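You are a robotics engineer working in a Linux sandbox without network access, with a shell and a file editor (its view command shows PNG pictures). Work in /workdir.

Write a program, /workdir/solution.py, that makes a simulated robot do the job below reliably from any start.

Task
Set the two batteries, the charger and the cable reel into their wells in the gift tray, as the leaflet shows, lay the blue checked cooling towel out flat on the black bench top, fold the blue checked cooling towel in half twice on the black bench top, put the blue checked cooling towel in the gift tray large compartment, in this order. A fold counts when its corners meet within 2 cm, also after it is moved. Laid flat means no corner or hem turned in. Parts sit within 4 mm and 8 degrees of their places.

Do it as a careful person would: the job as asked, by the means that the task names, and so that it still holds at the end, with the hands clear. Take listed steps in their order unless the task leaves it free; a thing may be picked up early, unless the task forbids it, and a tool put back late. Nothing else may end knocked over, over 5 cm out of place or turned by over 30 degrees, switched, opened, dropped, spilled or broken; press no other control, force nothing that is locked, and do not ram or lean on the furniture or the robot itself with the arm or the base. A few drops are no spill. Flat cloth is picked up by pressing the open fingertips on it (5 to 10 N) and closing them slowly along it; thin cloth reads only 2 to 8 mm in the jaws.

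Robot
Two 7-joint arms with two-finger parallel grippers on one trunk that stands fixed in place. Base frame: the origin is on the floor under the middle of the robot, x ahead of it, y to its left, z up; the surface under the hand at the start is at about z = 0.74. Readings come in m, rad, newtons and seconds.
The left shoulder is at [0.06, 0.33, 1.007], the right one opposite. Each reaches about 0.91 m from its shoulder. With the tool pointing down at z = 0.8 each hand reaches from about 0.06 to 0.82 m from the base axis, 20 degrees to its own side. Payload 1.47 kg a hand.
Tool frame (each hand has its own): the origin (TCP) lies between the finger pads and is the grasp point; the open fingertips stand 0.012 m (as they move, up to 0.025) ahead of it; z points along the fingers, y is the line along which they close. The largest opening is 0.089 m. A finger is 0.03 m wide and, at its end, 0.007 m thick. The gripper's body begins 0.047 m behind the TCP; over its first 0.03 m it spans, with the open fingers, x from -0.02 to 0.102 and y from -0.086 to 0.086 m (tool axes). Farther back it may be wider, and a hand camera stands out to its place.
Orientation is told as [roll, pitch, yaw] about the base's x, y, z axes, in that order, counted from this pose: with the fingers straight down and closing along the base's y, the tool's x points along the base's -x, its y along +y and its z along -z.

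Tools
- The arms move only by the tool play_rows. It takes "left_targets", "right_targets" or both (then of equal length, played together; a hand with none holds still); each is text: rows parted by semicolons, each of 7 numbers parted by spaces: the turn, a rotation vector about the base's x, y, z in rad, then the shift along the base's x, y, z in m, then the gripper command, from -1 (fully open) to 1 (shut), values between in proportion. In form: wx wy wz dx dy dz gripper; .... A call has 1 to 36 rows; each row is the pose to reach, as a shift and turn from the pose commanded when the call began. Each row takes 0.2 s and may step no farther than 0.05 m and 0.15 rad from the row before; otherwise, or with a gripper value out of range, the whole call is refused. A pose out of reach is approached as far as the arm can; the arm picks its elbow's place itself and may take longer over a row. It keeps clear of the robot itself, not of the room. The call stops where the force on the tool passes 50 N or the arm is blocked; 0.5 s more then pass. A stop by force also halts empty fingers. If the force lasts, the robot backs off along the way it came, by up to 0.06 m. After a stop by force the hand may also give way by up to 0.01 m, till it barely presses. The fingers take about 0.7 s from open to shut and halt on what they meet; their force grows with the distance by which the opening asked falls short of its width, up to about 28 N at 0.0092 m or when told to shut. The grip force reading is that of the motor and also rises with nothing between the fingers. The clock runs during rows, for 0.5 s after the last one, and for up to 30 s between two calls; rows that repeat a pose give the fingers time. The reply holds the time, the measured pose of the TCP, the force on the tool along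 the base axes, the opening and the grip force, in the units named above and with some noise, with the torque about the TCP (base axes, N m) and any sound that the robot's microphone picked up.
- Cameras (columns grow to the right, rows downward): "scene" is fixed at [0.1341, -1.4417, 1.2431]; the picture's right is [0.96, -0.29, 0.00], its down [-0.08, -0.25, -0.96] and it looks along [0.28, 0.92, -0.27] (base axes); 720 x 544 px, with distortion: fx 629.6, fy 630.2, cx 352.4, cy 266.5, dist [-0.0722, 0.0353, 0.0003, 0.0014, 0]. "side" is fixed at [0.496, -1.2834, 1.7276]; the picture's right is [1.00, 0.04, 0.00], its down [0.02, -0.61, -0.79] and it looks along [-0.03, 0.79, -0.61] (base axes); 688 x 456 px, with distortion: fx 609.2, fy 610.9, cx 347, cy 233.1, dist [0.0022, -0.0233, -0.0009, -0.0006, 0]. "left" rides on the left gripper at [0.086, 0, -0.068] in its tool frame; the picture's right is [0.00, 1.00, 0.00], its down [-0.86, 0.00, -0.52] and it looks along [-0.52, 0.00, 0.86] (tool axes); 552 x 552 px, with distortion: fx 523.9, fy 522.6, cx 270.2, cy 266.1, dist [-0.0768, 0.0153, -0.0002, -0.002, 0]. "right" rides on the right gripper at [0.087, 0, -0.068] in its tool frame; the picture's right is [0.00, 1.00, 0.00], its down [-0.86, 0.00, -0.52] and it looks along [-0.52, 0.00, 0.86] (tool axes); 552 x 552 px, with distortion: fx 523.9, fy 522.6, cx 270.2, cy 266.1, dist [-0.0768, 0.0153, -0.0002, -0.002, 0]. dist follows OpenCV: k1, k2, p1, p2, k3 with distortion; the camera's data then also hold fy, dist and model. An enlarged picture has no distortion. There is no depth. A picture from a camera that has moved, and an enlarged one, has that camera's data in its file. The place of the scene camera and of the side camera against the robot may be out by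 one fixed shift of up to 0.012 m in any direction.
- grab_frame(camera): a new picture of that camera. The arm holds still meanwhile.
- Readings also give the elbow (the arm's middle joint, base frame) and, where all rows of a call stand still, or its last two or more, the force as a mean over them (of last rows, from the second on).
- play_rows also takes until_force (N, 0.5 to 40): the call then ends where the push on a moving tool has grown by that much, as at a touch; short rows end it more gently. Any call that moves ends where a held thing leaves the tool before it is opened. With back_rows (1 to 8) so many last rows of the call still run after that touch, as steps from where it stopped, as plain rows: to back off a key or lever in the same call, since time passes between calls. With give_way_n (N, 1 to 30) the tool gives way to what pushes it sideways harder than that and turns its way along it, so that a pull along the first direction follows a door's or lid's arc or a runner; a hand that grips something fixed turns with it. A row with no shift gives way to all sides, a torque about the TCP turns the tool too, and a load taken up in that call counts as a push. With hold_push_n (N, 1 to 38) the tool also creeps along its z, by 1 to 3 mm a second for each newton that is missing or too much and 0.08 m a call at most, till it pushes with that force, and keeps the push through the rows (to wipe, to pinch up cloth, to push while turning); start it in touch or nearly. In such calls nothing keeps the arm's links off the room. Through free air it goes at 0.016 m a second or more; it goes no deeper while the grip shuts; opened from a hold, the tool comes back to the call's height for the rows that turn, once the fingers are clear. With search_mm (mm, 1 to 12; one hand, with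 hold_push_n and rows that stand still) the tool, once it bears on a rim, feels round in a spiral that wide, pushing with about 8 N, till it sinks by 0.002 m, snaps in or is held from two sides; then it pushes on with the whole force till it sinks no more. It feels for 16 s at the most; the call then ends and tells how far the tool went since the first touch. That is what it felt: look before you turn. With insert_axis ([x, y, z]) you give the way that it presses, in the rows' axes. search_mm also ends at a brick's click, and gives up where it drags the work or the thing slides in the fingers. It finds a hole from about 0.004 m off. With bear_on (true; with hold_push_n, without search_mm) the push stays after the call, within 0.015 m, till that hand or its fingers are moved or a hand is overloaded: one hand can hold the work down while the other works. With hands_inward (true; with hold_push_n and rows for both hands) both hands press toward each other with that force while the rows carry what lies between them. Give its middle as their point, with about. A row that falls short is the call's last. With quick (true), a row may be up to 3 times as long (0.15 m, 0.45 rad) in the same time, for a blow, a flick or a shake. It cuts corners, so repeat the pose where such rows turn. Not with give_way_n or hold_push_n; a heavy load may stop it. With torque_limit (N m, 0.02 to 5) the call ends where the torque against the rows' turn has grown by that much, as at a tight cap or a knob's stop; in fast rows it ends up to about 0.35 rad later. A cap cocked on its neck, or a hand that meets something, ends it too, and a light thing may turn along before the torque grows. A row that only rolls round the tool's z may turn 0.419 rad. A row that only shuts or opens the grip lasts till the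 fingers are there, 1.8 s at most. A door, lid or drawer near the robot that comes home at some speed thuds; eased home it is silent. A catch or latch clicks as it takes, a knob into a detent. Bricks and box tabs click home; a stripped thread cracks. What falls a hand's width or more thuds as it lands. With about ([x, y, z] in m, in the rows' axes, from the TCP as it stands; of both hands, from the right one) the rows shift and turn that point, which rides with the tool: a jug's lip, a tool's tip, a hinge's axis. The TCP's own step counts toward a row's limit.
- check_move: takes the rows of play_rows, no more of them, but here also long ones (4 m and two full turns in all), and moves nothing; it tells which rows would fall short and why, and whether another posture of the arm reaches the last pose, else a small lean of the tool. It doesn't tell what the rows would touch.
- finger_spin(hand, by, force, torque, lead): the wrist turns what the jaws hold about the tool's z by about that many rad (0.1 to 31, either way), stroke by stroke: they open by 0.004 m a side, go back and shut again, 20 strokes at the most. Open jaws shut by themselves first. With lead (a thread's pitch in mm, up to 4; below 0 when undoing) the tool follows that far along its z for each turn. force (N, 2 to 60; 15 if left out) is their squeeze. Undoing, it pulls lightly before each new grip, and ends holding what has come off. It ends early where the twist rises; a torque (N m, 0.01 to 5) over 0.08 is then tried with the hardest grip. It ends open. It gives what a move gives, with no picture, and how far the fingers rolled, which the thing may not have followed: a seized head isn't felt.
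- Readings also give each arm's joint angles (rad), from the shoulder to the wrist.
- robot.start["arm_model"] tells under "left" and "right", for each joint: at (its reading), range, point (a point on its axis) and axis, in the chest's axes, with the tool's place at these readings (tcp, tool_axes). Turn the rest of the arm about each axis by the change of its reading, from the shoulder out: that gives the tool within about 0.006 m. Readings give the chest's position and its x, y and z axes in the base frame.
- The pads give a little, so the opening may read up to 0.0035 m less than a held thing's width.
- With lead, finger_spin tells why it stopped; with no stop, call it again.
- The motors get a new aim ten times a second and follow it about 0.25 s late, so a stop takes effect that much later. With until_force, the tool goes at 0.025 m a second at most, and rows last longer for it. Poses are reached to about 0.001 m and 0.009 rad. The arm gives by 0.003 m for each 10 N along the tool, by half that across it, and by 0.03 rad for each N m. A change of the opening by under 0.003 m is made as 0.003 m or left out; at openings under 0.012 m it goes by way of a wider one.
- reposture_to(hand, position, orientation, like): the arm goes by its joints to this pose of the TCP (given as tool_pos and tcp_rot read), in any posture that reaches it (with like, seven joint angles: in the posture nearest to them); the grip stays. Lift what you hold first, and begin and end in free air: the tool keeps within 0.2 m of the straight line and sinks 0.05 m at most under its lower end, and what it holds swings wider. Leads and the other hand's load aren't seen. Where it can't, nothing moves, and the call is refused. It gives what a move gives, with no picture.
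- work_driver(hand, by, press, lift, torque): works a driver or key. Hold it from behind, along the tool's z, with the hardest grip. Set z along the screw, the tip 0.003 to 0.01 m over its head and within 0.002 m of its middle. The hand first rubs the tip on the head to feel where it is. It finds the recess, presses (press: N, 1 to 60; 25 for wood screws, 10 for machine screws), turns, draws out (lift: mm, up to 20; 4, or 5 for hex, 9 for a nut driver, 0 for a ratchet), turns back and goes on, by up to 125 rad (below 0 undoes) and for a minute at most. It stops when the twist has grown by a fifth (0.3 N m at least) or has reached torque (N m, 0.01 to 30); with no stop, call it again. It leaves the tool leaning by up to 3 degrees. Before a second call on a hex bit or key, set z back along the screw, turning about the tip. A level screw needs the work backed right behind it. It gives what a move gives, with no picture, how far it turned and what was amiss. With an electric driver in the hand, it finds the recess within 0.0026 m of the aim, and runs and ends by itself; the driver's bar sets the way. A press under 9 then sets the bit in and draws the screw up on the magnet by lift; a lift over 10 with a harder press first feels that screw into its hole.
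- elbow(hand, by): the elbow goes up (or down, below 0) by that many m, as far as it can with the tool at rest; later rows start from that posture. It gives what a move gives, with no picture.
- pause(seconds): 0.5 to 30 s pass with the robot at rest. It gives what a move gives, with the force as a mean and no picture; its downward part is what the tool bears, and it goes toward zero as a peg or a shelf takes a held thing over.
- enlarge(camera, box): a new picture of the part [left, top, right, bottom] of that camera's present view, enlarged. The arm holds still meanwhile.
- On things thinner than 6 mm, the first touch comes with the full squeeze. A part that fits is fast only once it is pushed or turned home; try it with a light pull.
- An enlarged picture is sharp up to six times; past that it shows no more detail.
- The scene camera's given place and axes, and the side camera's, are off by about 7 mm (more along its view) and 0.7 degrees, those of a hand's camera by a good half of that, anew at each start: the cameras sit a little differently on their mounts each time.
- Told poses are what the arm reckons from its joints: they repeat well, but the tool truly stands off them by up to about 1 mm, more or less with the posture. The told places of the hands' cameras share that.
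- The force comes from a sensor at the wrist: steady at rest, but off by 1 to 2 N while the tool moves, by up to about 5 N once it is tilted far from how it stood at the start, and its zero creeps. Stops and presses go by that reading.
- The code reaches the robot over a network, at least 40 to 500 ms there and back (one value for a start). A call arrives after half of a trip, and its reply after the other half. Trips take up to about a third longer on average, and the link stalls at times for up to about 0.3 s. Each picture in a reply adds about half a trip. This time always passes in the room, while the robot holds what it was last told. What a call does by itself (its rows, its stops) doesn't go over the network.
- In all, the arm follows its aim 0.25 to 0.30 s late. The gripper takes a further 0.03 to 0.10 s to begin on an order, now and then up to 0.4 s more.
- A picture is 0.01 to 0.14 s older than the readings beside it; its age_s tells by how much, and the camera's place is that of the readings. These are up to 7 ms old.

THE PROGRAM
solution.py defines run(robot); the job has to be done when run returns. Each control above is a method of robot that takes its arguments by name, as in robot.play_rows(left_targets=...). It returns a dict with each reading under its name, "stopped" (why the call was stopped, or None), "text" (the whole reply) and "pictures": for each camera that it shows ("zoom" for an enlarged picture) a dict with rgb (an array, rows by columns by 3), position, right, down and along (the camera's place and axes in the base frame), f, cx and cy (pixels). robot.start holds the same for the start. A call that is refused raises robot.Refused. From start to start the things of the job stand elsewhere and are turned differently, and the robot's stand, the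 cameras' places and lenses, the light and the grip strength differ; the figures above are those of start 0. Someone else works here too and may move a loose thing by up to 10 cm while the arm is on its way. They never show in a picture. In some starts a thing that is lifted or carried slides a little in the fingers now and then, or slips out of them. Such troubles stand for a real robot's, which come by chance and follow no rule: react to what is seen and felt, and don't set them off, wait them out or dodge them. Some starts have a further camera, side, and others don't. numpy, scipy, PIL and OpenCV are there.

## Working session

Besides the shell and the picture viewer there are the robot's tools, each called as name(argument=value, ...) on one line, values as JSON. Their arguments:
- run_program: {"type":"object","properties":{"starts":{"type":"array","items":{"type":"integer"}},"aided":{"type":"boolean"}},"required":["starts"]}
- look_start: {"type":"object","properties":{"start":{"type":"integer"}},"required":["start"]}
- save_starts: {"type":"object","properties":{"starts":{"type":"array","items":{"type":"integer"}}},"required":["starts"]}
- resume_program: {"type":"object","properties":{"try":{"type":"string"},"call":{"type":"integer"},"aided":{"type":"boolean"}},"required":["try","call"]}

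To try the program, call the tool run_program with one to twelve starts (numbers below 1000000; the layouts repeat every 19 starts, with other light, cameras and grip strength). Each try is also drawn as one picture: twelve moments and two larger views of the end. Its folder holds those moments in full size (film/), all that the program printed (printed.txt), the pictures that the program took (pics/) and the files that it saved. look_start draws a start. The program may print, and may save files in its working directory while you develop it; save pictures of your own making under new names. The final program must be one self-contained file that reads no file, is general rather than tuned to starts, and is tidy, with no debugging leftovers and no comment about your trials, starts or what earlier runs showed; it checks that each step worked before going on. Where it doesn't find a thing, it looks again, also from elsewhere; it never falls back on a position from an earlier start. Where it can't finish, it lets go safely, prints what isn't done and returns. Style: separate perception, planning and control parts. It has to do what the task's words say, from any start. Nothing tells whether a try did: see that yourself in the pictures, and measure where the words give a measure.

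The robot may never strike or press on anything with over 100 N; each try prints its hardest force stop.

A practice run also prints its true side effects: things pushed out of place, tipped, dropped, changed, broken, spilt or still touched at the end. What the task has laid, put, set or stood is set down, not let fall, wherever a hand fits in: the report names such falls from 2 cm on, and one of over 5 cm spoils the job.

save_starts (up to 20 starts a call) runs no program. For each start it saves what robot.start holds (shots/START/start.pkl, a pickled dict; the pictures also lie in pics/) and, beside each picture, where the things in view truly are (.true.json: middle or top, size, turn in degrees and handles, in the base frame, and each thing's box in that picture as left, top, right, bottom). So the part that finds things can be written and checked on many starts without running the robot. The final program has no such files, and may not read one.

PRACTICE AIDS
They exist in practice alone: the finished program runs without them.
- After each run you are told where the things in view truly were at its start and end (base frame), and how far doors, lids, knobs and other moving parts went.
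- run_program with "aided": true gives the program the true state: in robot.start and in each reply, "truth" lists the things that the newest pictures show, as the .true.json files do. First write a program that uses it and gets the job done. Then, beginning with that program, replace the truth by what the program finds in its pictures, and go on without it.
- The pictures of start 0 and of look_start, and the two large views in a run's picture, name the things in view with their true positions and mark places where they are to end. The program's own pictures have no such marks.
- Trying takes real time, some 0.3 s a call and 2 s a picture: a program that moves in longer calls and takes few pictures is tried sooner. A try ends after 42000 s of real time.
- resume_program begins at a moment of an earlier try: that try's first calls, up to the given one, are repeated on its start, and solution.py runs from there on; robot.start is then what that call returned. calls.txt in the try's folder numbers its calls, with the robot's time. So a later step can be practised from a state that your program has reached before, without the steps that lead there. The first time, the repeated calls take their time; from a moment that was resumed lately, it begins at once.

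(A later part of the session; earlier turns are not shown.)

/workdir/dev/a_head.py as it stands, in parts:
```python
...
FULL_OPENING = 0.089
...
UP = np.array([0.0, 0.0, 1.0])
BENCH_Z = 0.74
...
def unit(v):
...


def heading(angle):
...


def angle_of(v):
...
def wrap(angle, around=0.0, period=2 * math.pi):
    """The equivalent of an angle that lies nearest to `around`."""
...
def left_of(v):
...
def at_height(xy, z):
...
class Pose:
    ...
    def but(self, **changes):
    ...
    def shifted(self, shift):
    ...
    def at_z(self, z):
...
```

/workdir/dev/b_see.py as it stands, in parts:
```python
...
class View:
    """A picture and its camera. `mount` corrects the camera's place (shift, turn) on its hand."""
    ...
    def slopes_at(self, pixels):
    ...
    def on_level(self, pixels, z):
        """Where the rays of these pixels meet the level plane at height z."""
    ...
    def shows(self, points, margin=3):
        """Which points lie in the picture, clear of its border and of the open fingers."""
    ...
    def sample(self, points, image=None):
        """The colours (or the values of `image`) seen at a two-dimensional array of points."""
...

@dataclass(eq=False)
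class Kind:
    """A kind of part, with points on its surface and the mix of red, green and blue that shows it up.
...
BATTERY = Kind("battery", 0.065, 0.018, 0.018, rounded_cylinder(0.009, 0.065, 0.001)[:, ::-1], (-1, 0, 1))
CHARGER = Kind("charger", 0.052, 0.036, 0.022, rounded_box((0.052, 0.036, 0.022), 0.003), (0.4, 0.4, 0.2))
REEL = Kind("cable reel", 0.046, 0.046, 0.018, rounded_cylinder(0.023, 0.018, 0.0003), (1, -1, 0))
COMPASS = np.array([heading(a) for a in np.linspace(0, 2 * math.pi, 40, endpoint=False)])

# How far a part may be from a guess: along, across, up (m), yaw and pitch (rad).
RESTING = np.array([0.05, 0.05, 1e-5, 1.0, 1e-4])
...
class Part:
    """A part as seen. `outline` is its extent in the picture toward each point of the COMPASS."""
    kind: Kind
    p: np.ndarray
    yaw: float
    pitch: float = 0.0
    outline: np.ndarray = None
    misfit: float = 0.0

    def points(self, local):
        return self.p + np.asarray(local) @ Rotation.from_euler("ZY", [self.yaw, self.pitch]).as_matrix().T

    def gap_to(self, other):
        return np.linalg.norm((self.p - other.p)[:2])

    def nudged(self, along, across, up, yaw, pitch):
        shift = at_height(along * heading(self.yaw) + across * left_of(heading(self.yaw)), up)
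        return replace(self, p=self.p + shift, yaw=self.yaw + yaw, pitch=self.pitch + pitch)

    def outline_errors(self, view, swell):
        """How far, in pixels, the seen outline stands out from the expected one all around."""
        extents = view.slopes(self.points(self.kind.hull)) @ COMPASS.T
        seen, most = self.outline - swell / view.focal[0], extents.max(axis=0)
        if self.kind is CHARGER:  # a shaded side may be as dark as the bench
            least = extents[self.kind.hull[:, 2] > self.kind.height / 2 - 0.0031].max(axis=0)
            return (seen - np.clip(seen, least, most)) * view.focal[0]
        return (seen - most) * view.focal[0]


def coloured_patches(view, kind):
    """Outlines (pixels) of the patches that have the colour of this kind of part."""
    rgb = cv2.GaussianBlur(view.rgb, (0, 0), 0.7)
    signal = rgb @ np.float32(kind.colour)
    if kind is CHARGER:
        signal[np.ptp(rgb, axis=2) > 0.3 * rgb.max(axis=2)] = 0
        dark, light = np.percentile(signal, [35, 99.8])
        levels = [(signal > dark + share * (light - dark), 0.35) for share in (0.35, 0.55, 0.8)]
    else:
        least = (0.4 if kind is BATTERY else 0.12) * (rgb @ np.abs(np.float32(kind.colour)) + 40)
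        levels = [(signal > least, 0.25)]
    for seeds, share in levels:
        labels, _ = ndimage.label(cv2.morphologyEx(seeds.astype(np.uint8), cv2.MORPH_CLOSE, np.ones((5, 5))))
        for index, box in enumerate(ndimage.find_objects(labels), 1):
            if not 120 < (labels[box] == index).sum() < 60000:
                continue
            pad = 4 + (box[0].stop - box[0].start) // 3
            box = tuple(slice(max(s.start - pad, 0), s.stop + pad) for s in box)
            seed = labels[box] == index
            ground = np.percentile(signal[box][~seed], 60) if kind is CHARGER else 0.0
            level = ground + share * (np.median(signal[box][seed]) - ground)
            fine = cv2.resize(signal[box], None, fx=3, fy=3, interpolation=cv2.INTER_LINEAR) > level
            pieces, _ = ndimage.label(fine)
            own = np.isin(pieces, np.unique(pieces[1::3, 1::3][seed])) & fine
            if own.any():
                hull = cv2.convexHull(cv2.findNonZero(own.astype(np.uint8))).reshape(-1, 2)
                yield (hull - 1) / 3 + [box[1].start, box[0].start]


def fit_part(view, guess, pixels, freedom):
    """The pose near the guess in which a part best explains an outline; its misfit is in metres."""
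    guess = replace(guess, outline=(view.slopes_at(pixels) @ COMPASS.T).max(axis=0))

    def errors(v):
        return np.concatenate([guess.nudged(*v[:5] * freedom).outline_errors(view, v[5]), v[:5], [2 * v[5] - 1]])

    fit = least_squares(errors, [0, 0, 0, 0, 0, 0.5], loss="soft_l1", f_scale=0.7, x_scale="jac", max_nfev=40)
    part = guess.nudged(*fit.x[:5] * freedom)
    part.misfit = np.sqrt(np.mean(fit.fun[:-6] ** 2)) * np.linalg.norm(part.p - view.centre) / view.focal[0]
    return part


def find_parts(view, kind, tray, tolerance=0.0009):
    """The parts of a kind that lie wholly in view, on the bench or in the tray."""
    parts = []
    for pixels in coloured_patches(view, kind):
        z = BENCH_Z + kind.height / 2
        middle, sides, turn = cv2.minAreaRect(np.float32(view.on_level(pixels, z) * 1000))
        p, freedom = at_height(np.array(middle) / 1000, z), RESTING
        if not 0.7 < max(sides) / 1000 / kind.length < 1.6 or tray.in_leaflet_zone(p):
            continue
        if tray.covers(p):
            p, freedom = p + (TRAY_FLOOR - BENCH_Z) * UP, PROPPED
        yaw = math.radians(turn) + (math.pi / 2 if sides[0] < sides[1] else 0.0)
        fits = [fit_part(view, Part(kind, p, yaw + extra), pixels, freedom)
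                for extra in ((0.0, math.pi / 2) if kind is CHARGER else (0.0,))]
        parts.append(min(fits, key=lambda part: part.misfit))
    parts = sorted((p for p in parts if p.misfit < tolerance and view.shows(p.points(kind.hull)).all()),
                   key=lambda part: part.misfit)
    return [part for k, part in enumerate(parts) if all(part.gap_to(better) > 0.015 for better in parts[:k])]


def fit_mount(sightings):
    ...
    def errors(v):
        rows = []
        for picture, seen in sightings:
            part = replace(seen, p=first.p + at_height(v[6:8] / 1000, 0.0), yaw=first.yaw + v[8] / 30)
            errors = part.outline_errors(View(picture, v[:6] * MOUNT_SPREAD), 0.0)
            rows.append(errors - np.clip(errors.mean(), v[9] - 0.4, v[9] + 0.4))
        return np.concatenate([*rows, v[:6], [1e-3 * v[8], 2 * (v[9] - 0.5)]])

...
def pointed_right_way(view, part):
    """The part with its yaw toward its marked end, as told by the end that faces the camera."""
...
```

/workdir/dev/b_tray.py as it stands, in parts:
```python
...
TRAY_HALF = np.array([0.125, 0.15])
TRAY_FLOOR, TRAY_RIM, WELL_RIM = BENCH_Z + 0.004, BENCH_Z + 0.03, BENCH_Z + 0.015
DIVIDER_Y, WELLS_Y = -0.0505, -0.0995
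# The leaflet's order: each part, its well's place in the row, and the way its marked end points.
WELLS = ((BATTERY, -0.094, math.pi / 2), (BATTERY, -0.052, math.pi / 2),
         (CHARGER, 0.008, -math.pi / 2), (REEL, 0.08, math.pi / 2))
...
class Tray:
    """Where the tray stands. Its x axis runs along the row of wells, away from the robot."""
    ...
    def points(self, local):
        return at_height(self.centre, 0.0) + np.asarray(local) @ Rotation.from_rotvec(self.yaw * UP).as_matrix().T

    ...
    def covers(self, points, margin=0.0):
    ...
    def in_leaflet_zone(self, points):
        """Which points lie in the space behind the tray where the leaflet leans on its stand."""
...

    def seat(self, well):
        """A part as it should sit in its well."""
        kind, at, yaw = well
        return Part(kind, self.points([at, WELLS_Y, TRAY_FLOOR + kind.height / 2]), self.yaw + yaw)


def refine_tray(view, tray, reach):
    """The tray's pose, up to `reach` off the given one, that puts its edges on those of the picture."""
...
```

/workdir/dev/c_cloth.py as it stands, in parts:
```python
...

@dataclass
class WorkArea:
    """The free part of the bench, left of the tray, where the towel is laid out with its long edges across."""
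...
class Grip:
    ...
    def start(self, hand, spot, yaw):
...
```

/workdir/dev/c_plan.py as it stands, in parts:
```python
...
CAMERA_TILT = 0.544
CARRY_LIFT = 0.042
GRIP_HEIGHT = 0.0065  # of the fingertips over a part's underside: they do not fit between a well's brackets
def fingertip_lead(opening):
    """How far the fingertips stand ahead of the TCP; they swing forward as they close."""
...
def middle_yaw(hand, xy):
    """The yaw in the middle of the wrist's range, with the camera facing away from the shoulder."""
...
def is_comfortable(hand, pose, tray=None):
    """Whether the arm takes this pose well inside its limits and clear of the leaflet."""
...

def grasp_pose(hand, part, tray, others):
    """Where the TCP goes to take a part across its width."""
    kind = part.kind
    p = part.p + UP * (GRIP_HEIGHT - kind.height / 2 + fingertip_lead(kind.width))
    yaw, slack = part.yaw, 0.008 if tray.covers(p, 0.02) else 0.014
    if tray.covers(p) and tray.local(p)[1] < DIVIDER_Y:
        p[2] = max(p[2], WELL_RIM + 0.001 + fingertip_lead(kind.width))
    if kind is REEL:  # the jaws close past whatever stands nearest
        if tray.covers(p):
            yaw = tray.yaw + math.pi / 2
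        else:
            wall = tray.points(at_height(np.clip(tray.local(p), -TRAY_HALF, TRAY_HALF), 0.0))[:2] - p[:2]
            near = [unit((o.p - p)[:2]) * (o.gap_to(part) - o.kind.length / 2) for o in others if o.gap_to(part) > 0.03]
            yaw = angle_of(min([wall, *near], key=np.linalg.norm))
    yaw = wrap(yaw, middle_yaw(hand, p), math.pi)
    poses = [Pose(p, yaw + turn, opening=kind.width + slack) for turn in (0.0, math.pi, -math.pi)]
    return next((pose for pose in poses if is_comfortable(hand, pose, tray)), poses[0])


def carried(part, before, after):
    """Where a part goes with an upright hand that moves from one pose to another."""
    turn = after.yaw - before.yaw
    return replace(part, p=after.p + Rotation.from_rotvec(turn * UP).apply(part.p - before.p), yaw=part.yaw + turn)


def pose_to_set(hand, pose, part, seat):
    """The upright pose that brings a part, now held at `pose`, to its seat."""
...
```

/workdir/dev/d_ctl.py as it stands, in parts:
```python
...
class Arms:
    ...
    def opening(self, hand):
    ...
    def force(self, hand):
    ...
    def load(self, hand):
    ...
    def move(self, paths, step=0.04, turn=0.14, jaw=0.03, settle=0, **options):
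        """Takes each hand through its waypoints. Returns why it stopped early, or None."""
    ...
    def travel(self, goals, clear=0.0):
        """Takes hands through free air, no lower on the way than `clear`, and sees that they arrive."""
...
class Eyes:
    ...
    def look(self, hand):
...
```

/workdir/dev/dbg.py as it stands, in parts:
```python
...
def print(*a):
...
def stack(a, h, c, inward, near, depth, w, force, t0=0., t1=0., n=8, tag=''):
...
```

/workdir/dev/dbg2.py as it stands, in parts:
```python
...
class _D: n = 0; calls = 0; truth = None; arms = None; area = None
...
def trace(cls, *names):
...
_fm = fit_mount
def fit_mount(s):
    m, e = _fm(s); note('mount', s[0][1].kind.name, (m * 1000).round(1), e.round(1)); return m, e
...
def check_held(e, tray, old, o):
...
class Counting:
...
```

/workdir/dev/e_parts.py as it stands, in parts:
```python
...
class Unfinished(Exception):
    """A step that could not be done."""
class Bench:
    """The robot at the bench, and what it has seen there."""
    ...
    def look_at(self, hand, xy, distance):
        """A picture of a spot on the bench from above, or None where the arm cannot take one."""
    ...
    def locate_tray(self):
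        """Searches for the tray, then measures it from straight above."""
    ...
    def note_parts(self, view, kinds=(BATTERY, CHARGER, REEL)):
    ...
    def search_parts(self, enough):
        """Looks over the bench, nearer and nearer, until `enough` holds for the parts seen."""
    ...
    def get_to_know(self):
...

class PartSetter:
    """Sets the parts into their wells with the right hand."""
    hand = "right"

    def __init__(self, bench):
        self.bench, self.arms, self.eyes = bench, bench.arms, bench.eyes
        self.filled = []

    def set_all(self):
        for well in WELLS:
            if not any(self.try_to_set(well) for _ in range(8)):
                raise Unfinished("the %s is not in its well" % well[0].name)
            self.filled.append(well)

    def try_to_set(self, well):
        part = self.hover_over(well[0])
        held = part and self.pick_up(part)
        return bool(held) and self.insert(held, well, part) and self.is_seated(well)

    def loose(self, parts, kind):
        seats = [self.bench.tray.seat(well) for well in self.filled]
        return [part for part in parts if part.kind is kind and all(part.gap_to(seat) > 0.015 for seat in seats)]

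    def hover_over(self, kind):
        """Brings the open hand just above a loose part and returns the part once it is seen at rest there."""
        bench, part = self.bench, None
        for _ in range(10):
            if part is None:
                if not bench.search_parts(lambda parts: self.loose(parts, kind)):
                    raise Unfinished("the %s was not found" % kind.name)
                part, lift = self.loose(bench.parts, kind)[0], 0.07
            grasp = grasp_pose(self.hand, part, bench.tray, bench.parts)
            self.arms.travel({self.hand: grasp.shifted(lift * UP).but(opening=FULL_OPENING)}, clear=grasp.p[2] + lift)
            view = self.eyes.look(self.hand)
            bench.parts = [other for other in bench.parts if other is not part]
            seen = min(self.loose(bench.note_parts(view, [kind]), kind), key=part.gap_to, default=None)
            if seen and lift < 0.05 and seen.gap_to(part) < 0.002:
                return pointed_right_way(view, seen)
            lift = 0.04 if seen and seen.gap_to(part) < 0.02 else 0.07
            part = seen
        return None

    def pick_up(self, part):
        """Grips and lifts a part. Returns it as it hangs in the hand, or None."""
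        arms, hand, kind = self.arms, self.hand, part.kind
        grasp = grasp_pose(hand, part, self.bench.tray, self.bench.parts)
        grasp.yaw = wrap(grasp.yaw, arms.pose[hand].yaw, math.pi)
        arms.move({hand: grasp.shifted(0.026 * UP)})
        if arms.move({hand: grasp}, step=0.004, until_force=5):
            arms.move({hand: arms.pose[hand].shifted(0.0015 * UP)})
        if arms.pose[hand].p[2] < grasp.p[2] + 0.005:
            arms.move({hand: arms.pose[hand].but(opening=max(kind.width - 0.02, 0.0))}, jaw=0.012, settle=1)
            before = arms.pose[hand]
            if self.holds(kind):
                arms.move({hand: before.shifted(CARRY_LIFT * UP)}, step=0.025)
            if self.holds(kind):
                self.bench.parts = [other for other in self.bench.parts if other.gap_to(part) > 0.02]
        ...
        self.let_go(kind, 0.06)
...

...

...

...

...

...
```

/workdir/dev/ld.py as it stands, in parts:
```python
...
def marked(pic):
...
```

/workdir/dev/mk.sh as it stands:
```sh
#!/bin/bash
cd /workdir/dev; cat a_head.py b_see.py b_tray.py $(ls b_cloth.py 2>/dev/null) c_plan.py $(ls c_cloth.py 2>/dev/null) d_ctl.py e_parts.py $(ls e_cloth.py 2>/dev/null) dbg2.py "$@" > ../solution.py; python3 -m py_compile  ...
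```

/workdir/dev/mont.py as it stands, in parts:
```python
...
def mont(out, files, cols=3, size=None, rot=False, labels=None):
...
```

View /workdir/v/a.jpg

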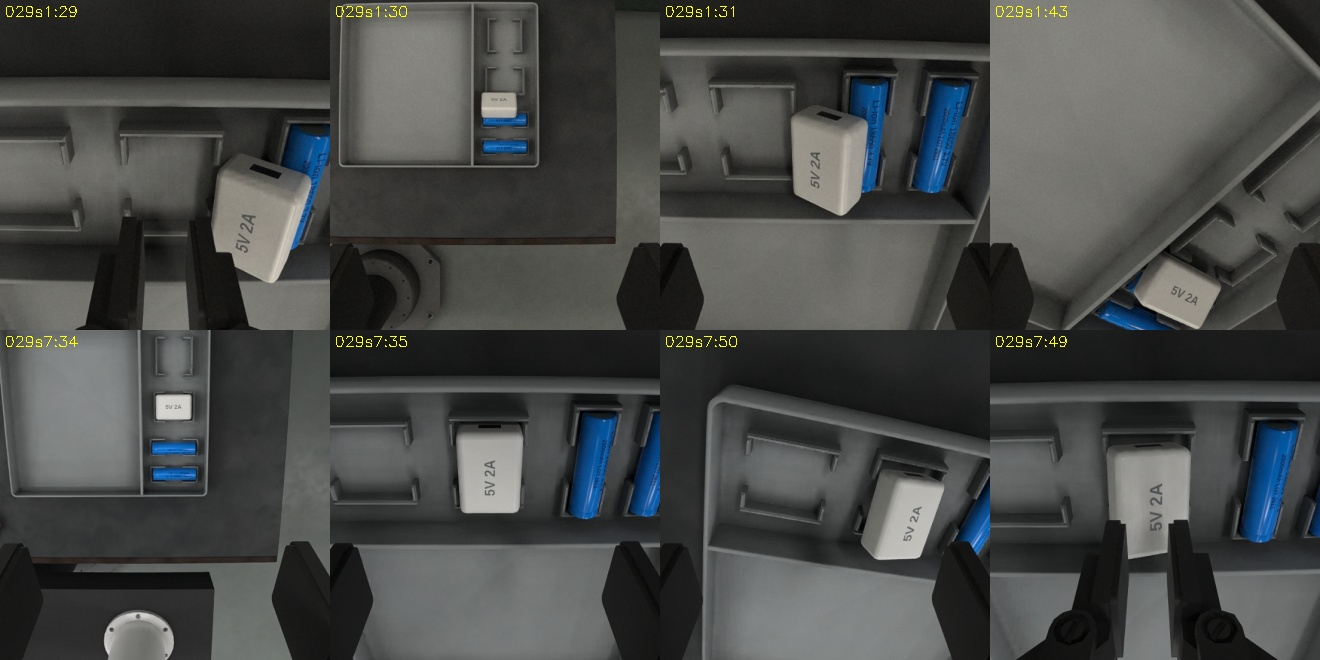

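```bash
cd /workdir/dev; mkdir -p old/v46 && cp a_head.py b_*.py c_plan.py c_cloth.py d_ctl.py e_*.py dbg2.py old/v46/
python3 - <<'E'
s=open('b_see.py').read()
a=s.index('# How far a part may be from a guess'); b=s.index('@dataclass(eq=False)\nclass Part')
s=s[:a].rstrip('\n')+'\n\n\n'+s[b:]
s=s.replace('''    pitch: float = 0.0
''','')
s=s.replace('''Rotation.from_euler("ZY", [self.yaw, self.pitch]).as_matrix().T''','''Rotation.from_rotvec(self.yaw * UP).as_matrix().T''')
a=s.index('    def nudged('); b=s.index('    def outline_errors')
s=s[:a]+'''    def nudged(self, x, y, turn):
        return replace(self, p=self.p + [x, y, 0.0], yaw=self.yaw + turn)

'''+s[b:]
s=s.replace('''def coloured_patches(view, kind):
    """Outlines (pixels) of the patches that have the colour of this kind of part."""
    rgb = cv2.GaussianBlur(view.rgb, (0, 0), 0.7)
    signal = rgb @ np.float32(kind.colour)
    if kind is CHARGER:
        signal[np.ptp(rgb, axis=2) > 0.3 * rgb.max(axis=2)] = 0
        dark, light = np.percentile(signal, [35, 99.8])
        levels = [(signal > dark + share * (light - dark), 0.35) for share in (0.35, 0.55, 0.8)]
    else:
        least = (0.4 if kind is BATTERY else 0.12) * (rgb @ np.abs(np.float32(kind.colour)) + 40)
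        levels = [(signal > least, 0.25)]
''','''def colour_signal(rgb, kind):
    signal = rgb @ np.float32(kind.colour)
    return signal * (np.ptp(rgb, axis=2) < 0.3 * rgb.max(axis=2)) if kind is CHARGER else signal


def has_colour(rgb, kind):
    return colour_signal(rgb, kind) > (0.4 if kind is BATTERY else 0.12) * (rgb @ np.abs(np.float32(kind.colour)) + 40)


def coloured_patches(view, kind):
    """Outlines (pixels) of the patches that have the colour of this kind of part."""
    rgb = cv2.GaussianBlur(view.rgb, (0, 0), 0.7)
    signal = colour_signal(rgb, kind)
    if kind is CHARGER:
        dark, light = np.percentile(signal, [35, 99.8])
        levels = [(signal > dark + share * (light - dark), 0.35) for share in (0.35, 0.55, 0.8)]
    else:
        levels = [(has_colour(rgb, kind), 0.25)]
''')
a=s.index('def fit_part('); b=s.index('def fit_mount')
s=s[:a]+'''def fit_part(view, guess, pixels):
    """The pose near the guess in which a part best explains an outline; its misfit is in metres."""
    guess = replace(guess, outline=(view.slopes_at(pixels) @ COMPASS.T).max(axis=0))
    freedom = np.array([0.05, 0.05, 1.0])

    def errors(v):
        return np.concatenate([guess.nudged(*v[:3] * freedom).outline_errors(view, v[3]), v[:3], [2 * v[3] - 1]])

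    fit = least_squares(errors, [0, 0, 0, 0.5], loss="soft_l1", f_scale=0.7, x_scale="jac", max_nfev=40)
    part = guess.nudged(*fit.x[:3] * freedom)
    part.misfit = np.sqrt(np.mean(fit.fun[:-4] ** 2)) * np.linalg.norm(part.p - view.centre) / view.focal[0]
    return part


def find_parts(view, kind, tray):
    """The parts of a kind that lie on the bench, wholly in view."""
    parts = []
    for pixels in coloured_patches(view, kind):
        z = BENCH_Z + kind.height / 2
        middle, sides, turn = cv2.minAreaRect(np.float32(view.on_level(pixels, z) * 1000))
        p = at_height(np.array(middle) / 1000, z)
        if 0.7 < max(sides) / 1000 / kind.length < 1.6 and not tray.covers(p) and not tray.in_leaflet_zone(p):
            yaw = math.radians(turn) + (math.pi / 2 if sides[0] < sides[1] else 0.0)
            fits = [fit_part(view, Part(kind, p, yaw + extra), pixels)
                    for extra in ((0.0, math.pi / 2) if kind is CHARGER else (0.0,))]
            parts.append(min(fits, key=lambda part: part.misfit))
    parts = sorted((p for p in parts if p.misfit < 0.0009 and view.shows(p.points(kind.hull)).all()),
                   key=lambda part: part.misfit)
    return [part for k, part in enumerate(parts) if all(part.gap_to(better) > 0.015 for better in parts[:k])]


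'''+s[b:]
s=s.replace("part = replace(seen, p=first.p + at_height(v[6:8] / 1000, 0.0), yaw=first.yaw + v[8] / 30)","part = replace(first, outline=seen.outline).nudged(*v[6:8] / 1000, v[8] / 30)")
open('b_see.py','w').write(s)

s=open('a_head.py').read()
s=s.replace('''@dataclass
class Pose:''','''def disc(size):
    return cv2.getStructuringElement(cv2.MORPH_ELLIPSE, (round(size) | 1,) * 2)


@dataclass
class Pose:''')
open('a_head.py','w').write(s)

s=open('b_tray.py').read()
s=s.replace('''    def seat(self, well):''','''    def ground_under(self, points):
        """How high the tray, or else the bench, is where a finger comes down."""
        past_divider = self.local(points)[..., 1] - DIVIDER_Y
        on_wall = ~self.covers(points, -0.003) | (np.abs(past_divider) < 0.0015)
        return np.select([~self.covers(points), on_wall, past_divider < 0], [BENCH_Z, TRAY_RIM, WELL_RIM], TRAY_FLOOR)

    def seat(self, well):''')
s+='''

def find_stray(view, kind, tray, seated):
    """The outline from above of a part that lies in the tray or at its wall, tilted or not. None if there is none."""
    local = np.stack(np.meshgrid(np.arange(-210, 150), np.arange(-235, 236), [0]), axis=-1)[:, :, 0] * 0.001
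    points = tray.points(local + (TRAY_FLOOR + kind.height) * UP)
    rgb = cv2.GaussianBlur(view.sample(points), (0, 0), 0.8)
    free = view.shows(points).astype(np.uint8)
    for part in seated:
        shadow = tray.local(view.on_level(view.pixels(part.points(part.kind.hull * 1.06)), points[0, 0, 2]))
        cv2.fillConvexPoly(free, cv2.convexHull(np.int32(np.round((shadow - local[0, 0, :2]) * 1000))), 0)
    if kind is CHARGER:  # the only broad thing that is lighter than the tray's floor
        light = cv2.morphologyEx(colour_signal(rgb, kind), cv2.MORPH_CLOSE, disc(4)) * free
        light = cv2.morphologyEx(light, cv2.MORPH_OPEN, disc(13))
        floor = cv2.morphologyEx(light, cv2.MORPH_OPEN, disc(55))
        peak = np.unravel_index(np.argmax(light - floor * 0.3), light.shape)
        ground = cv2.dilate(floor, disc(51))[peak]
        note("white", light[peak], ground, floor.max())
        if light[peak] < 1.06 * floor.max():
            return None
        patches = light > ground + 0.4 * (light[peak] - ground)
        patches &= light > floor + 0.25 * (light[peak] - floor)
    else:
        patches = cv2.morphologyEx(has_colour(rgb, kind) * free, cv2.MORPH_OPEN, disc(5)) > 0
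    labels, count = ndimage.label(cv2.dilate(patches.astype(np.uint8), disc(25 if kind is BATTERY else 3)))
    pieces = [points[patches & (labels == label)][:, :2] for label in range(1, count + 1)]
    pieces = [piece for piece in pieces if 250 < len(piece) < 3500 and tray.covers(piece, 0.02).any()]
    return cv2.convexHull(np.float32(max(pieces, key=len))).reshape(-1, 2).astype(float) if pieces else None


def bounding_box(outline):
    """The smallest rectangle round an outline: its middle, the direction of its length, its length and width."""
    middle, sides, turn = cv2.minAreaRect(np.float32(outline * 1000))
    yaw = math.radians(turn) + (math.pi / 2 if sides[0] < sides[1] else 0.0)
    return np.array(middle) / 1000, yaw, max(sides) / 1000, min(sides) / 1000
'''
open('b_tray.py','w').write(s)
s=open('b_see.py').read()
s=s.replace('''        middle, sides, turn = cv2.minAreaRect(np.float32(view.on_level(pixels, z) * 1000))
        p = at_height(np.array(middle) / 1000, z)
        if 0.7 < max(sides) / 1000 / kind.length < 1.6 and not tray.covers(p) and not tray.in_leaflet_zone(p):
            yaw = math.radians(turn) + (math.pi / 2 if sides[0] < sides[1] else 0.0)
''','''        middle, yaw, length, _ = bounding_box(view.on_level(pixels, z))
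        p = at_height(middle, z)
        if 0.7 < length / kind.length < 1.6 and not tray.covers(p) and not tray.in_leaflet_zone(p):
''')
open('b_see.py','w').write(s)
t=open('b_tray.py').read(); a=t.index('def bounding_box'); bb=t[a:]; open('b_tray.py','w').write(t[:a].rstrip('\n')+'\n')
s=open('a_head.py').read(); s=s.replace('def disc(size):',bb+'\n\ndef disc(size):'); open('a_head.py','w').write(s)
E
cat >> env.py <<'E'
def note(*a): print(*a)
def true_tray(p):
    t=[t for t in p['truth'] or [] if t['name']=='gift tray']
    return t and Tray(np.array(t[0]['centre'][:2]),math.radians(t[0]['turn']+90) if 'turn' in t[0] else 0.)
E
cat > t14.py <<'E'
from env import *
ims=[];lab=[]
for a in sys.argv[3:]:
    run,k,ns,nums=a.split(':'); r,s=run.split('s'); kind={'b':BATTERY,'c':CHARGER,'r':REEL}[k]
    for n in nums.split(','):
        p=load(glob.glob('/workdir/runs/%s_start%s/snap_%03d_*.pkl'%(r,s,int(n)))[0]); v=View(p,p['mount']); tray=true_tray(p)
        o=find_stray(v,kind,tray,[tray.seat(w) for w in WELLS[:int(ns)]]); im=marked(p)
        if o is not None: cv2.polylines(im,[np.int32(v.pixels(np.c_[o,np.full(len(o),TRAY_FLOOR+kind.height)]))],True,(0,0,255),1)
        ims.append(im); lab.append('%s:%s'%(run,n))
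mont('/workdir/v/a.jpg',ims,int(sys.argv[1]),int(sys.argv[2]),labels=lab)
E
python3 -c "
from env import *
print([t for t in load('/workdir/runs/029_start1/snap_030_right.pkl')['truth'] if t['name'] in ('gift tray','charger')])"
python3 t14.py 4 330 029s1:c:2:30,31,43 029s7:c:2:34,59 029s14:r:3:38 029s14:b:1:38 029s7:c:0:20
```

```text
[{'name': 'charger', 'centre': [0.579, -0.43, 0.763], 'size': [0.052, 0.036, 0.022], 'yaw': -90.0, 'tilt': 36, 'foot_top_z': [0.744, 0.783]}, {'name': 'gift tray', 'centre': [0.61, -0.34, 0.755], 'size': [0.3, 0.25, 0.03], 'yaw': -90.0, 'tilt': 0, 'foot_top_z': [0.74, 0.77]}]
white 167.45395 85.56586 129.98906
white 148.10089 98.97526 107.16653
white 146.58826 19.706476 120.825966
white 206.66795 75.84114 134.23418
white 195.90497 74.80144 127.744514
white 185.57916 42.650665 121.4035
```

View /workdir/v/a.jpg

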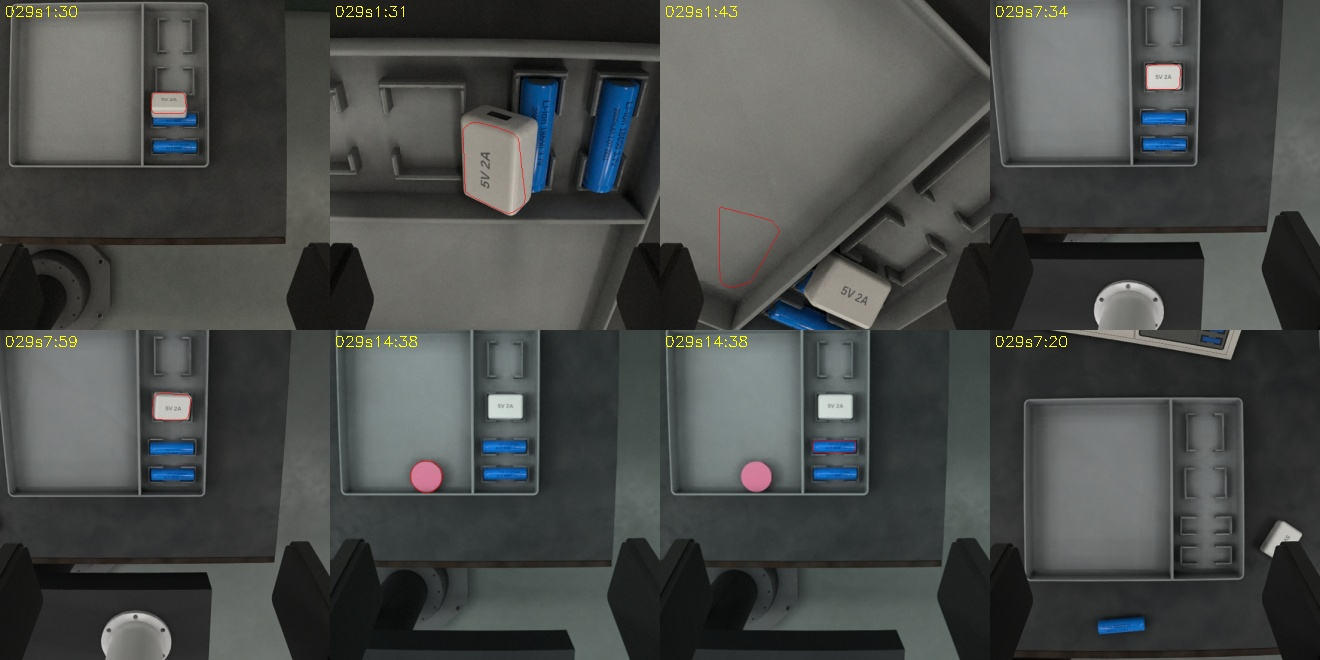

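```bash
cd /workdir/dev; python3 - <<'E'
s=open('b_tray.py').read()
a=s.index('def find_stray')
s=s[:a]+'''def white_patch(rgb, free):
    """On a plan with cells of 1 mm, the broad patch that is lighter than the tray's floor."""
    light = cv2.morphologyEx(colour_signal(rgb, CHARGER), cv2.MORPH_CLOSE, disc(5)) * free
    light = cv2.morphologyEx(light, cv2.MORPH_OPEN, disc(13))
    floor = cv2.morphologyEx(light, cv2.MORPH_OPEN, disc(55))
    peak = np.unravel_index(np.argmax(light), light.shape)
    ground = cv2.dilate(floor, disc(71))[peak]
    note("white", light[peak], ground, floor.max())
    labels, _ = ndimage.label(light > ground + 0.35 * (light[peak] - ground))
    return (labels == labels[peak]) & (light[peak] > 1.1 * floor.max())


def find_stray(view, kind, tray, seated):
    """The outline from above of a part that lies in the tray or at its wall, tilted or not. None if there is none."""
    local = np.stack(np.meshgrid(np.arange(-210, 150), np.arange(-235, 236), [0]), axis=-1)[:, :, 0] * 0.001
    points = tray.points(local + (TRAY_FLOOR + kind.height) * UP)
    rgb = cv2.GaussianBlur(view.sample(points), (0, 0), 0.8)
    free = view.shows(points).astype(np.uint8)
    for part in (part for part in seated if part.kind is kind):
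        hidden = tray.local(view.on_level(view.pixels(part.points(kind.hull * 1.06)), TRAY_FLOOR + kind.height))
        cv2.fillConvexPoly(free, cv2.convexHull(np.int32(np.round((hidden - local[0, 0, :2]) * 1000))), 0)
    if kind is CHARGER:
        patches = white_patch(rgb, free)
    else:
        patches = cv2.morphologyEx(has_colour(rgb, kind) * free, cv2.MORPH_OPEN, disc(5)) > 0
    labels, count = ndimage.label(cv2.dilate(patches.astype(np.uint8), disc(27)))
    pieces = [points[patches & (labels == label)][:, :2] for label in range(1, count + 1)]
    pieces = [piece for piece in pieces if 250 < len(piece) < 3500 and tray.covers(piece, 0.02).any()]
    return cv2.convexHull(np.float32(max(pieces, key=len))).reshape(-1, 2).astype(float) if pieces else None
'''
open('b_tray.py','w').write(s)

s=open('c_plan.py').read()
s=s.replace("CARRY_LIFT = 0.042","CARRY_LIFT = 0.046")
a=s.index('def grasp_pose'); b=s.index('def carried')
s=s[:a]+'''def upright_pose(hand, xy, tip_z, yaw, opening, tray):
    """The upright pose with the fingertips at a place; of the two yaws that do, the more comfortable."""
    p, yaw = at_height(xy, tip_z + fingertip_lead(opening)), wrap(yaw, middle_yaw(hand, xy), math.pi)
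    poses = [Pose(p, yaw + turn, opening=opening) for turn in (0.0, math.pi, -math.pi)]
    return next((pose for pose in poses if is_comfortable(hand, pose, tray)), poses[0])


def grasp_pose(hand, part, tray, others):
    """Where the TCP goes to take a part across its width."""
    kind, yaw = part.kind, part.yaw
    if kind is REEL:  # the jaws close past whatever stands nearest
        wall = tray.points(at_height(np.clip(tray.local(part.p), -TRAY_HALF, TRAY_HALF), 0.0))[:2] - part.p[:2]
        near = [unit((o.p - part.p)[:2]) * (o.gap_to(part) - o.kind.length / 2) for o in others if o.gap_to(part) > 0.03]
        yaw = angle_of(min([wall, *near], key=np.linalg.norm))
    return upright_pose(hand, part.p[:2], BENCH_Z + GRIP_HEIGHT, yaw, kind.width, tray).but(opening=kind.width + 0.014)


def ground_under(points, tray, parts):
    """The height of the highest thing under some points of the plan."""
    ground = tray.ground_under(points).max()
    for part in parts:
        along, across = ((points - part.p[:2]) @ np.column_stack([heading(part.yaw), left_of(heading(part.yaw))])).T
        if np.any((np.abs(along) < part.kind.length / 2) & (np.abs(across) < part.kind.width / 2)):
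            ground = max(ground, part.p[2] + part.kind.height / 2)
    return ground


def stray_grasps(hand, kind, outline, tray, others):
    """Poses, best first and all unlike, in which the fingers get down beside a part that lies anyhow."""
    middle, lie, _, _ = bounding_box(outline)
    top = tray.ground_under(middle + 0.7 * (outline - middle)).max() + kind.height
    finger = np.stack(np.meshgrid(np.linspace(-0.016, 0.016, 17), np.linspace(0.002, 0.0135, 7)), axis=-1).reshape(-1, 2)
    found = []
    for turn, aside in itertools.product(np.arange(24) * math.pi / 24, (0.0, 0.004, -0.004, 0.008, -0.008, 0.012, -0.012)):
        axes = np.array([heading(lie + turn), left_of(heading(lie + turn))])
        low, high = np.percentile((outline - middle) @ axes[1], [0, 100])
        fingers = np.vstack([finger + [aside, high], -finger + [aside, low]]) @ axes + middle
        tips = max(ground_under(fingers, tray, others) + 0.0015, top - 0.016)
        skew = 0.0 if kind is REEL else abs(wrap(turn, 0.0, math.pi / 2))
        bite = top - tips - (0.007 if kind is BATTERY and high - low < 0.05 else 0.0)
        if bite > 0.003 and skew < 0.3 and high - low < FULL_OPENING - 0.01:
            pose = upright_pose(hand, middle + [aside, (low + high) / 2] @ axes, tips, lie + turn, high - low + 0.007, tray)
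            found.append((min(bite, 0.01) - 0.01 * skew - 0.2 * abs(aside) - 0.02 * (high - low), pose))
    poses = []
    for _, pose in sorted(found, key=lambda entry: -entry[0]):
        if all(abs(wrap(pose.yaw - better.yaw, 0.0, math.pi)) > 0.7 for better in poses):
            poses.append(pose)
    return poses


def spare_spot(tray, parts):
    """A clear place on the bench, left of the tray."""
    spots = [tray.points([x, y, 0.0])[:2] for y in (0.23, 0.31) for x in (-0.1, -0.02, 0.05)]
    return max(spots, key=lambda spot: min([0.11] + [np.linalg.norm(part.p[:2] - spot) for part in parts]))


'''+s[b:]
open('c_plan.py','w').write(s)

s=open('e_parts.py').read()
a=s.index('class PartSetter:')
s=s[:a]+'''class PartSetter:
    """Sets the parts into their wells with the right hand."""
    hand = "right"

    def __init__(self, bench):
        self.bench, self.arms, self.eyes = bench, bench.arms, bench.eyes
        self.filled = []

    @property
    def seated(self):
        return [self.bench.tray.seat(well) for well in self.filled]

    def set_all(self):
        mishaps = 0
        while len(self.filled) < len(WELLS):
            well = next(well for well in WELLS if well not in self.filled)
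            if self.try_to_set(well):
                self.filled.append(well)
                continue
            mishaps += 1
            if mishaps > 20:
                raise Unfinished("the %s is not in its well" % well[0].name)
            if self.clear_tray(well):
                self.filled.append(well)
            if len(self.filled) == len(WELLS):
                break
        if mishaps:
            self.filled = list(filter(self.is_seated, WELLS))
            if len(self.filled) < len(WELLS):
                self.set_all()

    def try_to_set(self, well):
        part = self.hover_over(well[0])
        held = part and self.pick_up(part)
        return bool(held) and self.insert(held, well) and self.is_seated(well)

    def hover_over(self, kind):
        """Brings the open hand just above a loose part and returns the part once it is seen at rest there."""
        bench, part = self.bench, None
        for _ in range(10):
            if part is None:
                if not bench.search_parts(lambda parts: any(part.kind is kind for part in parts)):
                    return None
                part, lift = next(part for part in bench.parts if part.kind is kind), 0.07
            grasp = grasp_pose(self.hand, part, bench.tray, bench.parts)
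            self.arms.travel({self.hand: grasp.shifted(lift * UP).but(opening=FULL_OPENING)}, clear=grasp.p[2] + lift)
            view = self.eyes.look(self.hand)
            bench.parts = [other for other in bench.parts if other is not part]
            seen = min(bench.note_parts(view, [kind]), key=part.gap_to, default=None)
            if seen and lift < 0.05 and seen.gap_to(part) < 0.002:
                return pointed_right_way(view, seen)
            lift = 0.04 if seen and seen.gap_to(part) < 0.02 else 0.07
            part = seen
        return None

    def lower(self, goal, guarded=0.024):
        """Lowers the hand, for the last part of the way by touch. Returns how far above the goal it stopped."""
        arms, hand = self.arms, self.hand
        arms.move({hand: goal.at_z(min(goal.p[2] + guarded, arms.pose[hand].p[2]))}, step=0.02)
        arms.move({hand: goal}, step=0.003, until_force=3.5)
        return arms.pose[hand].p[2] - goal.p[2]

    def grip_at(self, grasp, shut_to):
        """Lowers the open fingers to a grasp and shuts them. False if something was in their way."""
        arms, hand = self.arms, self.hand
        if self.lower(grasp, 0.028) > 0.007:
            return False
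        arms.move({hand: arms.pose[hand].at_z(max(grasp.p[2], arms.pose[hand].p[2]) + 0.0005).but(opening=shut_to)},
                  jaw=0.012, settle=1)
        return self.holds()

    def holds(self):
        return self.arms.opening(self.hand) > self.arms.pose[self.hand].opening + 0.008

    def let_go(self, rise=0.06):
        arms, hand = self.arms, self.hand
        arms.move({hand: arms.pose[hand].but(opening=min(arms.opening(hand) + 0.007, FULL_OPENING))}, jaw=0.1, settle=1)
        arms.move({hand: arms.pose[hand].shifted(rise * UP)}, step=0.02)

    def pick_up(self, part):
        """Grips and lifts a part. Returns it as it hangs in the hand, or None."""
        arms, hand, kind = self.arms, self.hand, part.kind
        grasp = grasp_pose(hand, part, self.bench.tray, self.bench.parts)
        grasp.yaw = wrap(grasp.yaw, arms.pose[hand].yaw, math.pi)
        if self.grip_at(grasp, max(kind.width - 0.02, 0.0)) and abs(arms.opening(hand) - kind.width) < 0.005:
            before = arms.pose[hand]
            self.bench.parts = [other for other in self.bench.parts if other.gap_to(part) > 0.02]
            arms.move({hand: before.shifted(CARRY_LIFT * UP)}, step=0.025)
            if self.holds():
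                return carried(replace(part, yaw=before.yaw) if kind is REEL else part, before, arms.pose[hand])
        self.let_go()
        return None

    def insert(self, held, well):
        """Carries the held part to its well and lets it in. A part that will not go in is set aside."""
        arms, hand, bench = self.arms, self.hand, self.bench
        at, depth = arms.pose[hand], WELL_RIM + 0.001 + fingertip_lead(held.kind.width)
        for aside in ((0, 0), (0, 0.0018), (0.002, 0), (-0.002, 0), (0, -0.0018)):
            arms.travel({hand: pose_to_set(hand, at, held, bench.tray.seat(well)).at_z(at.p[2])}, clear=at.p[2])
            tray = refine_tray(self.eyes.look(hand), bench.tray, 0.005)
            check_held(carried(held, at, arms.pose[hand]), tray, bench.tray, arms.opening(hand))
            if tray.quality < 0.13 or not self.holds():
                break
            bench.tray = replace(bench.tray, centre=bench.tray.centre + (tray.seat(well).p - bench.tray.seat(well).p)[:2])
            short = self.lower(pose_to_set(hand, at, held, tray.seat(well)).shifted(at_height(aside, 0.0)).at_z(depth))
            note("lowered", short * 1000, arms.force(hand))
            if short < 0.002 and self.holds():
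                self.let_go(0.025)
                return True
            arms.move({hand: arms.pose[hand].at_z(at.p[2])}, step=0.02)
            if short > 0.0075:  # higher than a bracket would hold it: it has slid in the fingers
                break
        self.set_aside(held.kind, CARRY_LIFT)
        return False

    def set_aside(self, kind, lift):
        """Sets a held part, whose underside is at most `lift` over the bench, down at a clear place."""
        arms, hand = self.arms, self.hand
        spot, now = spare_spot(self.bench.tray, self.bench.parts), arms.pose[hand]
        if self.holds():
            arms.travel({hand: now.but(p=at_height(spot, now.p[2]), yaw=np.clip(now.yaw, -5.0, 0.0))})
        if self.holds():
            self.lower(arms.pose[hand].shifted(-(lift + 0.002) * UP), lift)
            self.bench.parts.insert(0, Part(kind, at_height(spot, BENCH_Z + kind.height / 2), now.yaw))
        self.let_go()

    def is_seated(self, well):
        """Feels the top of what is in a well: a part that rests on the brackets stands too high."""
        arms, hand, seat = self.arms, self.hand, self.bench.tray.seat(well)
        goal = upright_pose(hand, seat.p[:2], TRAY_FLOOR + seat.kind.height - 0.004, seat.yaw, 0.0, self.bench.tray)
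        goal.yaw = wrap(goal.yaw, arms.pose[hand].yaw, math.pi)
        arms.travel({hand: goal.shifted(0.024 * UP)}, clear=goal.p[2] + 0.024)
        error = self.lower(goal) - 0.004
        arms.move({hand: arms.pose[hand].at_z(0.83)})
        note("seated", error * 1000)
        return abs(error) < 0.002

    def look_for_stray(self, kind):
        bench, outline, xy = self.bench, None, self.bench.tray.centre
        for distance in (0.5, 0.3):
            view = bench.look_at(self.hand, xy, distance)
            closer = view and find_stray(view, kind, bench.tray, self.seated)
            note("stray", _D.n - 1, closer is not None and bounding_box(closer), true_part(kind, xy))
            if closer is None:
                break
            outline, xy = closer, bounding_box(closer)[0]
        return outline

    def clear_tray(self, well):
        """Takes out a part that has come to lie in the tray or at its wall. True if it lies in its well instead."""
        bench, kind = self.bench, well[0]
        bench.locate_tray()
        for attempt in range(9):
            outline = self.look_for_stray(kind)
            if outline is None:
                break
            if np.linalg.norm(bounding_box(outline)[0] - bench.tray.seat(well).p[:2]) < 0.003 and self.is_seated(well):
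                return True
            others = self.seated + [part for part in bench.parts if part.kind is not kind]
            grasps = stray_grasps(self.hand, kind, outline, bench.tray, others)[:2]
            if attempt % 3 >= len(grasps):
                self.drag(outline)
            elif self.take_out(kind, grasps[attempt % 3]):
                break
        return False

    def take_out(self, kind, grasp):
        arms, hand = self.arms, self.hand
        arms.travel({hand: grasp.at_z(0.83)}, clear=0.83)
        if self.grip_at(grasp, 0.0):
            tips = arms.pose[hand].p[2] - fingertip_lead(arms.opening(hand))
            arms.move({hand: arms.pose[hand].shifted(0.036 * UP)}, step=0.02)
            note("taken", arms.opening(hand), tips, true_part(kind, grasp.p))
            if self.holds():
                self.set_aside(kind, tips + 0.036 - BENCH_Z - 0.003)
                return True
        self.let_go()
        return False

    def drag(self, outline):
        """Presses lightly on a part that the fingers cannot get round and draws it away from the walls."""
        arms, hand, tray = self.arms, self.hand, self.bench.tray
        middle, lie, _, _ = bounding_box(outline)
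        x, y = tray.local(middle)
        toward = tray.points([0.0, WELLS_Y if y < DIVIDER_Y else COMPARTMENT_Y, 0.0])[:2] - middle
        goal = upright_pose(hand, middle, TRAY_FLOOR + 0.01, lie, 0.0, tray)
        arms.travel({hand: goal.at_z(0.84)}, clear=0.84)
        self.lower(goal, 0.05)
        shift = unit(toward) * (0.03 if tray.covers(middle) else -0.03)
        arms.move({hand: arms.pose[hand].shifted(at_height(shift, 0.0))}, step=0.004, hold_push_n=3, give_way_n=6)
        note("dragged", arms.pose[hand].p, arms.force(hand))
        arms.move({hand: arms.pose[hand].at_z(0.84)})
'''
open('e_parts.py','w').write(s)
s=open('b_tray.py').read()
s=s.replace("DIVIDER_Y, WELLS_Y = -0.0505, -0.0995","DIVIDER_Y, WELLS_Y, COMPARTMENT_Y = -0.0505, -0.0995, 0.049")
open('b_tray.py','w').write(s)
s=open('dbg2.py').read()
s+='''def true_part(kind, xy):
    ts = [t for t in _D.truth or [] if kind.name in t['name']]
    if kind is BATTERY and len(ts) > 1: return [(t['centre'], t['tilt']) for t in ts]
    return [(t['centre'], t['yaw'], t['tilt']) for t in ts]
trace(PartSetter, 'clear_tray', 'take_out')
'''
open('dbg2.py','w').write(s)
E
```

```text
(no output)
```

```bash
cd /workdir/dev; python3 - <<'E'
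s=open('e_parts.py').read()
a=s.index('    def set_all(self):'); b=s.index('    def try_to_set')
s=s[:a]+'''    def set_all(self):
        for _ in range(3):
            for well in WELLS:
                if well not in self.filled:
                    self.fill(well)
            if self.troubled:  # a part that fell may have knocked another
                self.filled = list(filter(self.is_seated, WELLS))
            if len(self.filled) == len(WELLS):
                return
        raise Unfinished("the parts do not stay in their wells")

    def fill(self, well):
        for _ in range(10):
            if self.troubled and self.clear_tray(well) or self.try_to_set(well):
                self.filled.append(well)
                return
            self.troubled = True
        raise Unfinished("the %s is not in its well" % well[0].name)

'''+s[b:]
s=s.replace('''        self.filled = []

    @property''','''        self.filled, self.troubled = [], False

    @property''')
a=s.index('    def grip_at'); b=s.index('    def holds(self)')
s=s[:a]+'''    def grip_at(self, grasp, shut_to, rise=0.0):
        """Lowers the open fingers to a grasp and shuts them. False if they were held up or have caught nothing."""
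        arms, hand = self.arms, self.hand
        short = self.lower(grasp, 0.028)
        if short > 0.007:
            return False
        arms.move({hand: grasp.shifted((rise + 1.3 * max(short, 0.0)) * UP).but(opening=shut_to)}, jaw=0.012, settle=1)
        return self.holds()

'''+s[b:]
s=s.replace('''        if self.grip_at(grasp, 0.0):
            tips''','''        shut_to = max(grasp.opening - 0.038, 0.0)
        if self.grip_at(grasp, shut_to, fingertip_lead(shut_to) - fingertip_lead(grasp.opening)):
            tips''')
s=s.replace(", hold_push_n=3, give_way_n=6)",", hold_push_n=3)")
s=s.replace('''        arms.travel({hand: goal.shifted(0.024 * UP)}, clear=goal.p[2] + 0.024)
        error = self.lower(goal) - 0.004''','''        arms.travel({hand: goal.shifted(0.03 * UP)}, clear=goal.p[2] + 0.03)
        error = self.lower(goal) - 0.004''')
open('e_parts.py','w').write(s)
E
cat > x10.py <<'E'
import random
def run(robot):
    b = Bench(Counting(robot)); ps = PartSetter(b)
    rng = random.Random(int(robot.start['left_tool_pos'][0] * 1e5) + SEED)
    ins0 = PartSetter.insert; todo = {id(w): 1 for w in WELLS}
    def insert(s, held, well):
        a, h = s.arms, s.hand
        if todo[id(well)] <= 0: return ins0(s, held, well)
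        todo[id(well)] -= 1
        at = a.pose[h]; goal = pose_to_set(h, at, held, b.tray.seat(well)).at_z(at.p[2])
        way = (at.p - goal.p); d = min(np.linalg.norm(way), rng.choice([0.015, 0.04, 0.06, 0.1, 0.17]) * rng.uniform(0.6, 1.2))
        a.travel({h: at.toward(goal, 1 - d / np.linalg.norm(way))}, clear=at.p[2])
        a.move({h: a.pose[h].but(opening=held.kind.width + 0.008)}, jaw=0.1, settle=2)
        s.eyes.look(h); note('DROPPED', held.kind.name, _D.n - 1, b.tray.local(a.pose[h].p), true_part(held.kind, 0))
        s.let_go(); return False
    PartSetter.insert = insert
    try:
        b.get_to_know(); ps.set_all(); note('DONE')
    except Unfinished as e: note('END', repr(e))
    b.look_at('right', b.tray.centre, 0.4)
SEED = 0
E
./mk.sh x10.py
```

```text
(no output)
```

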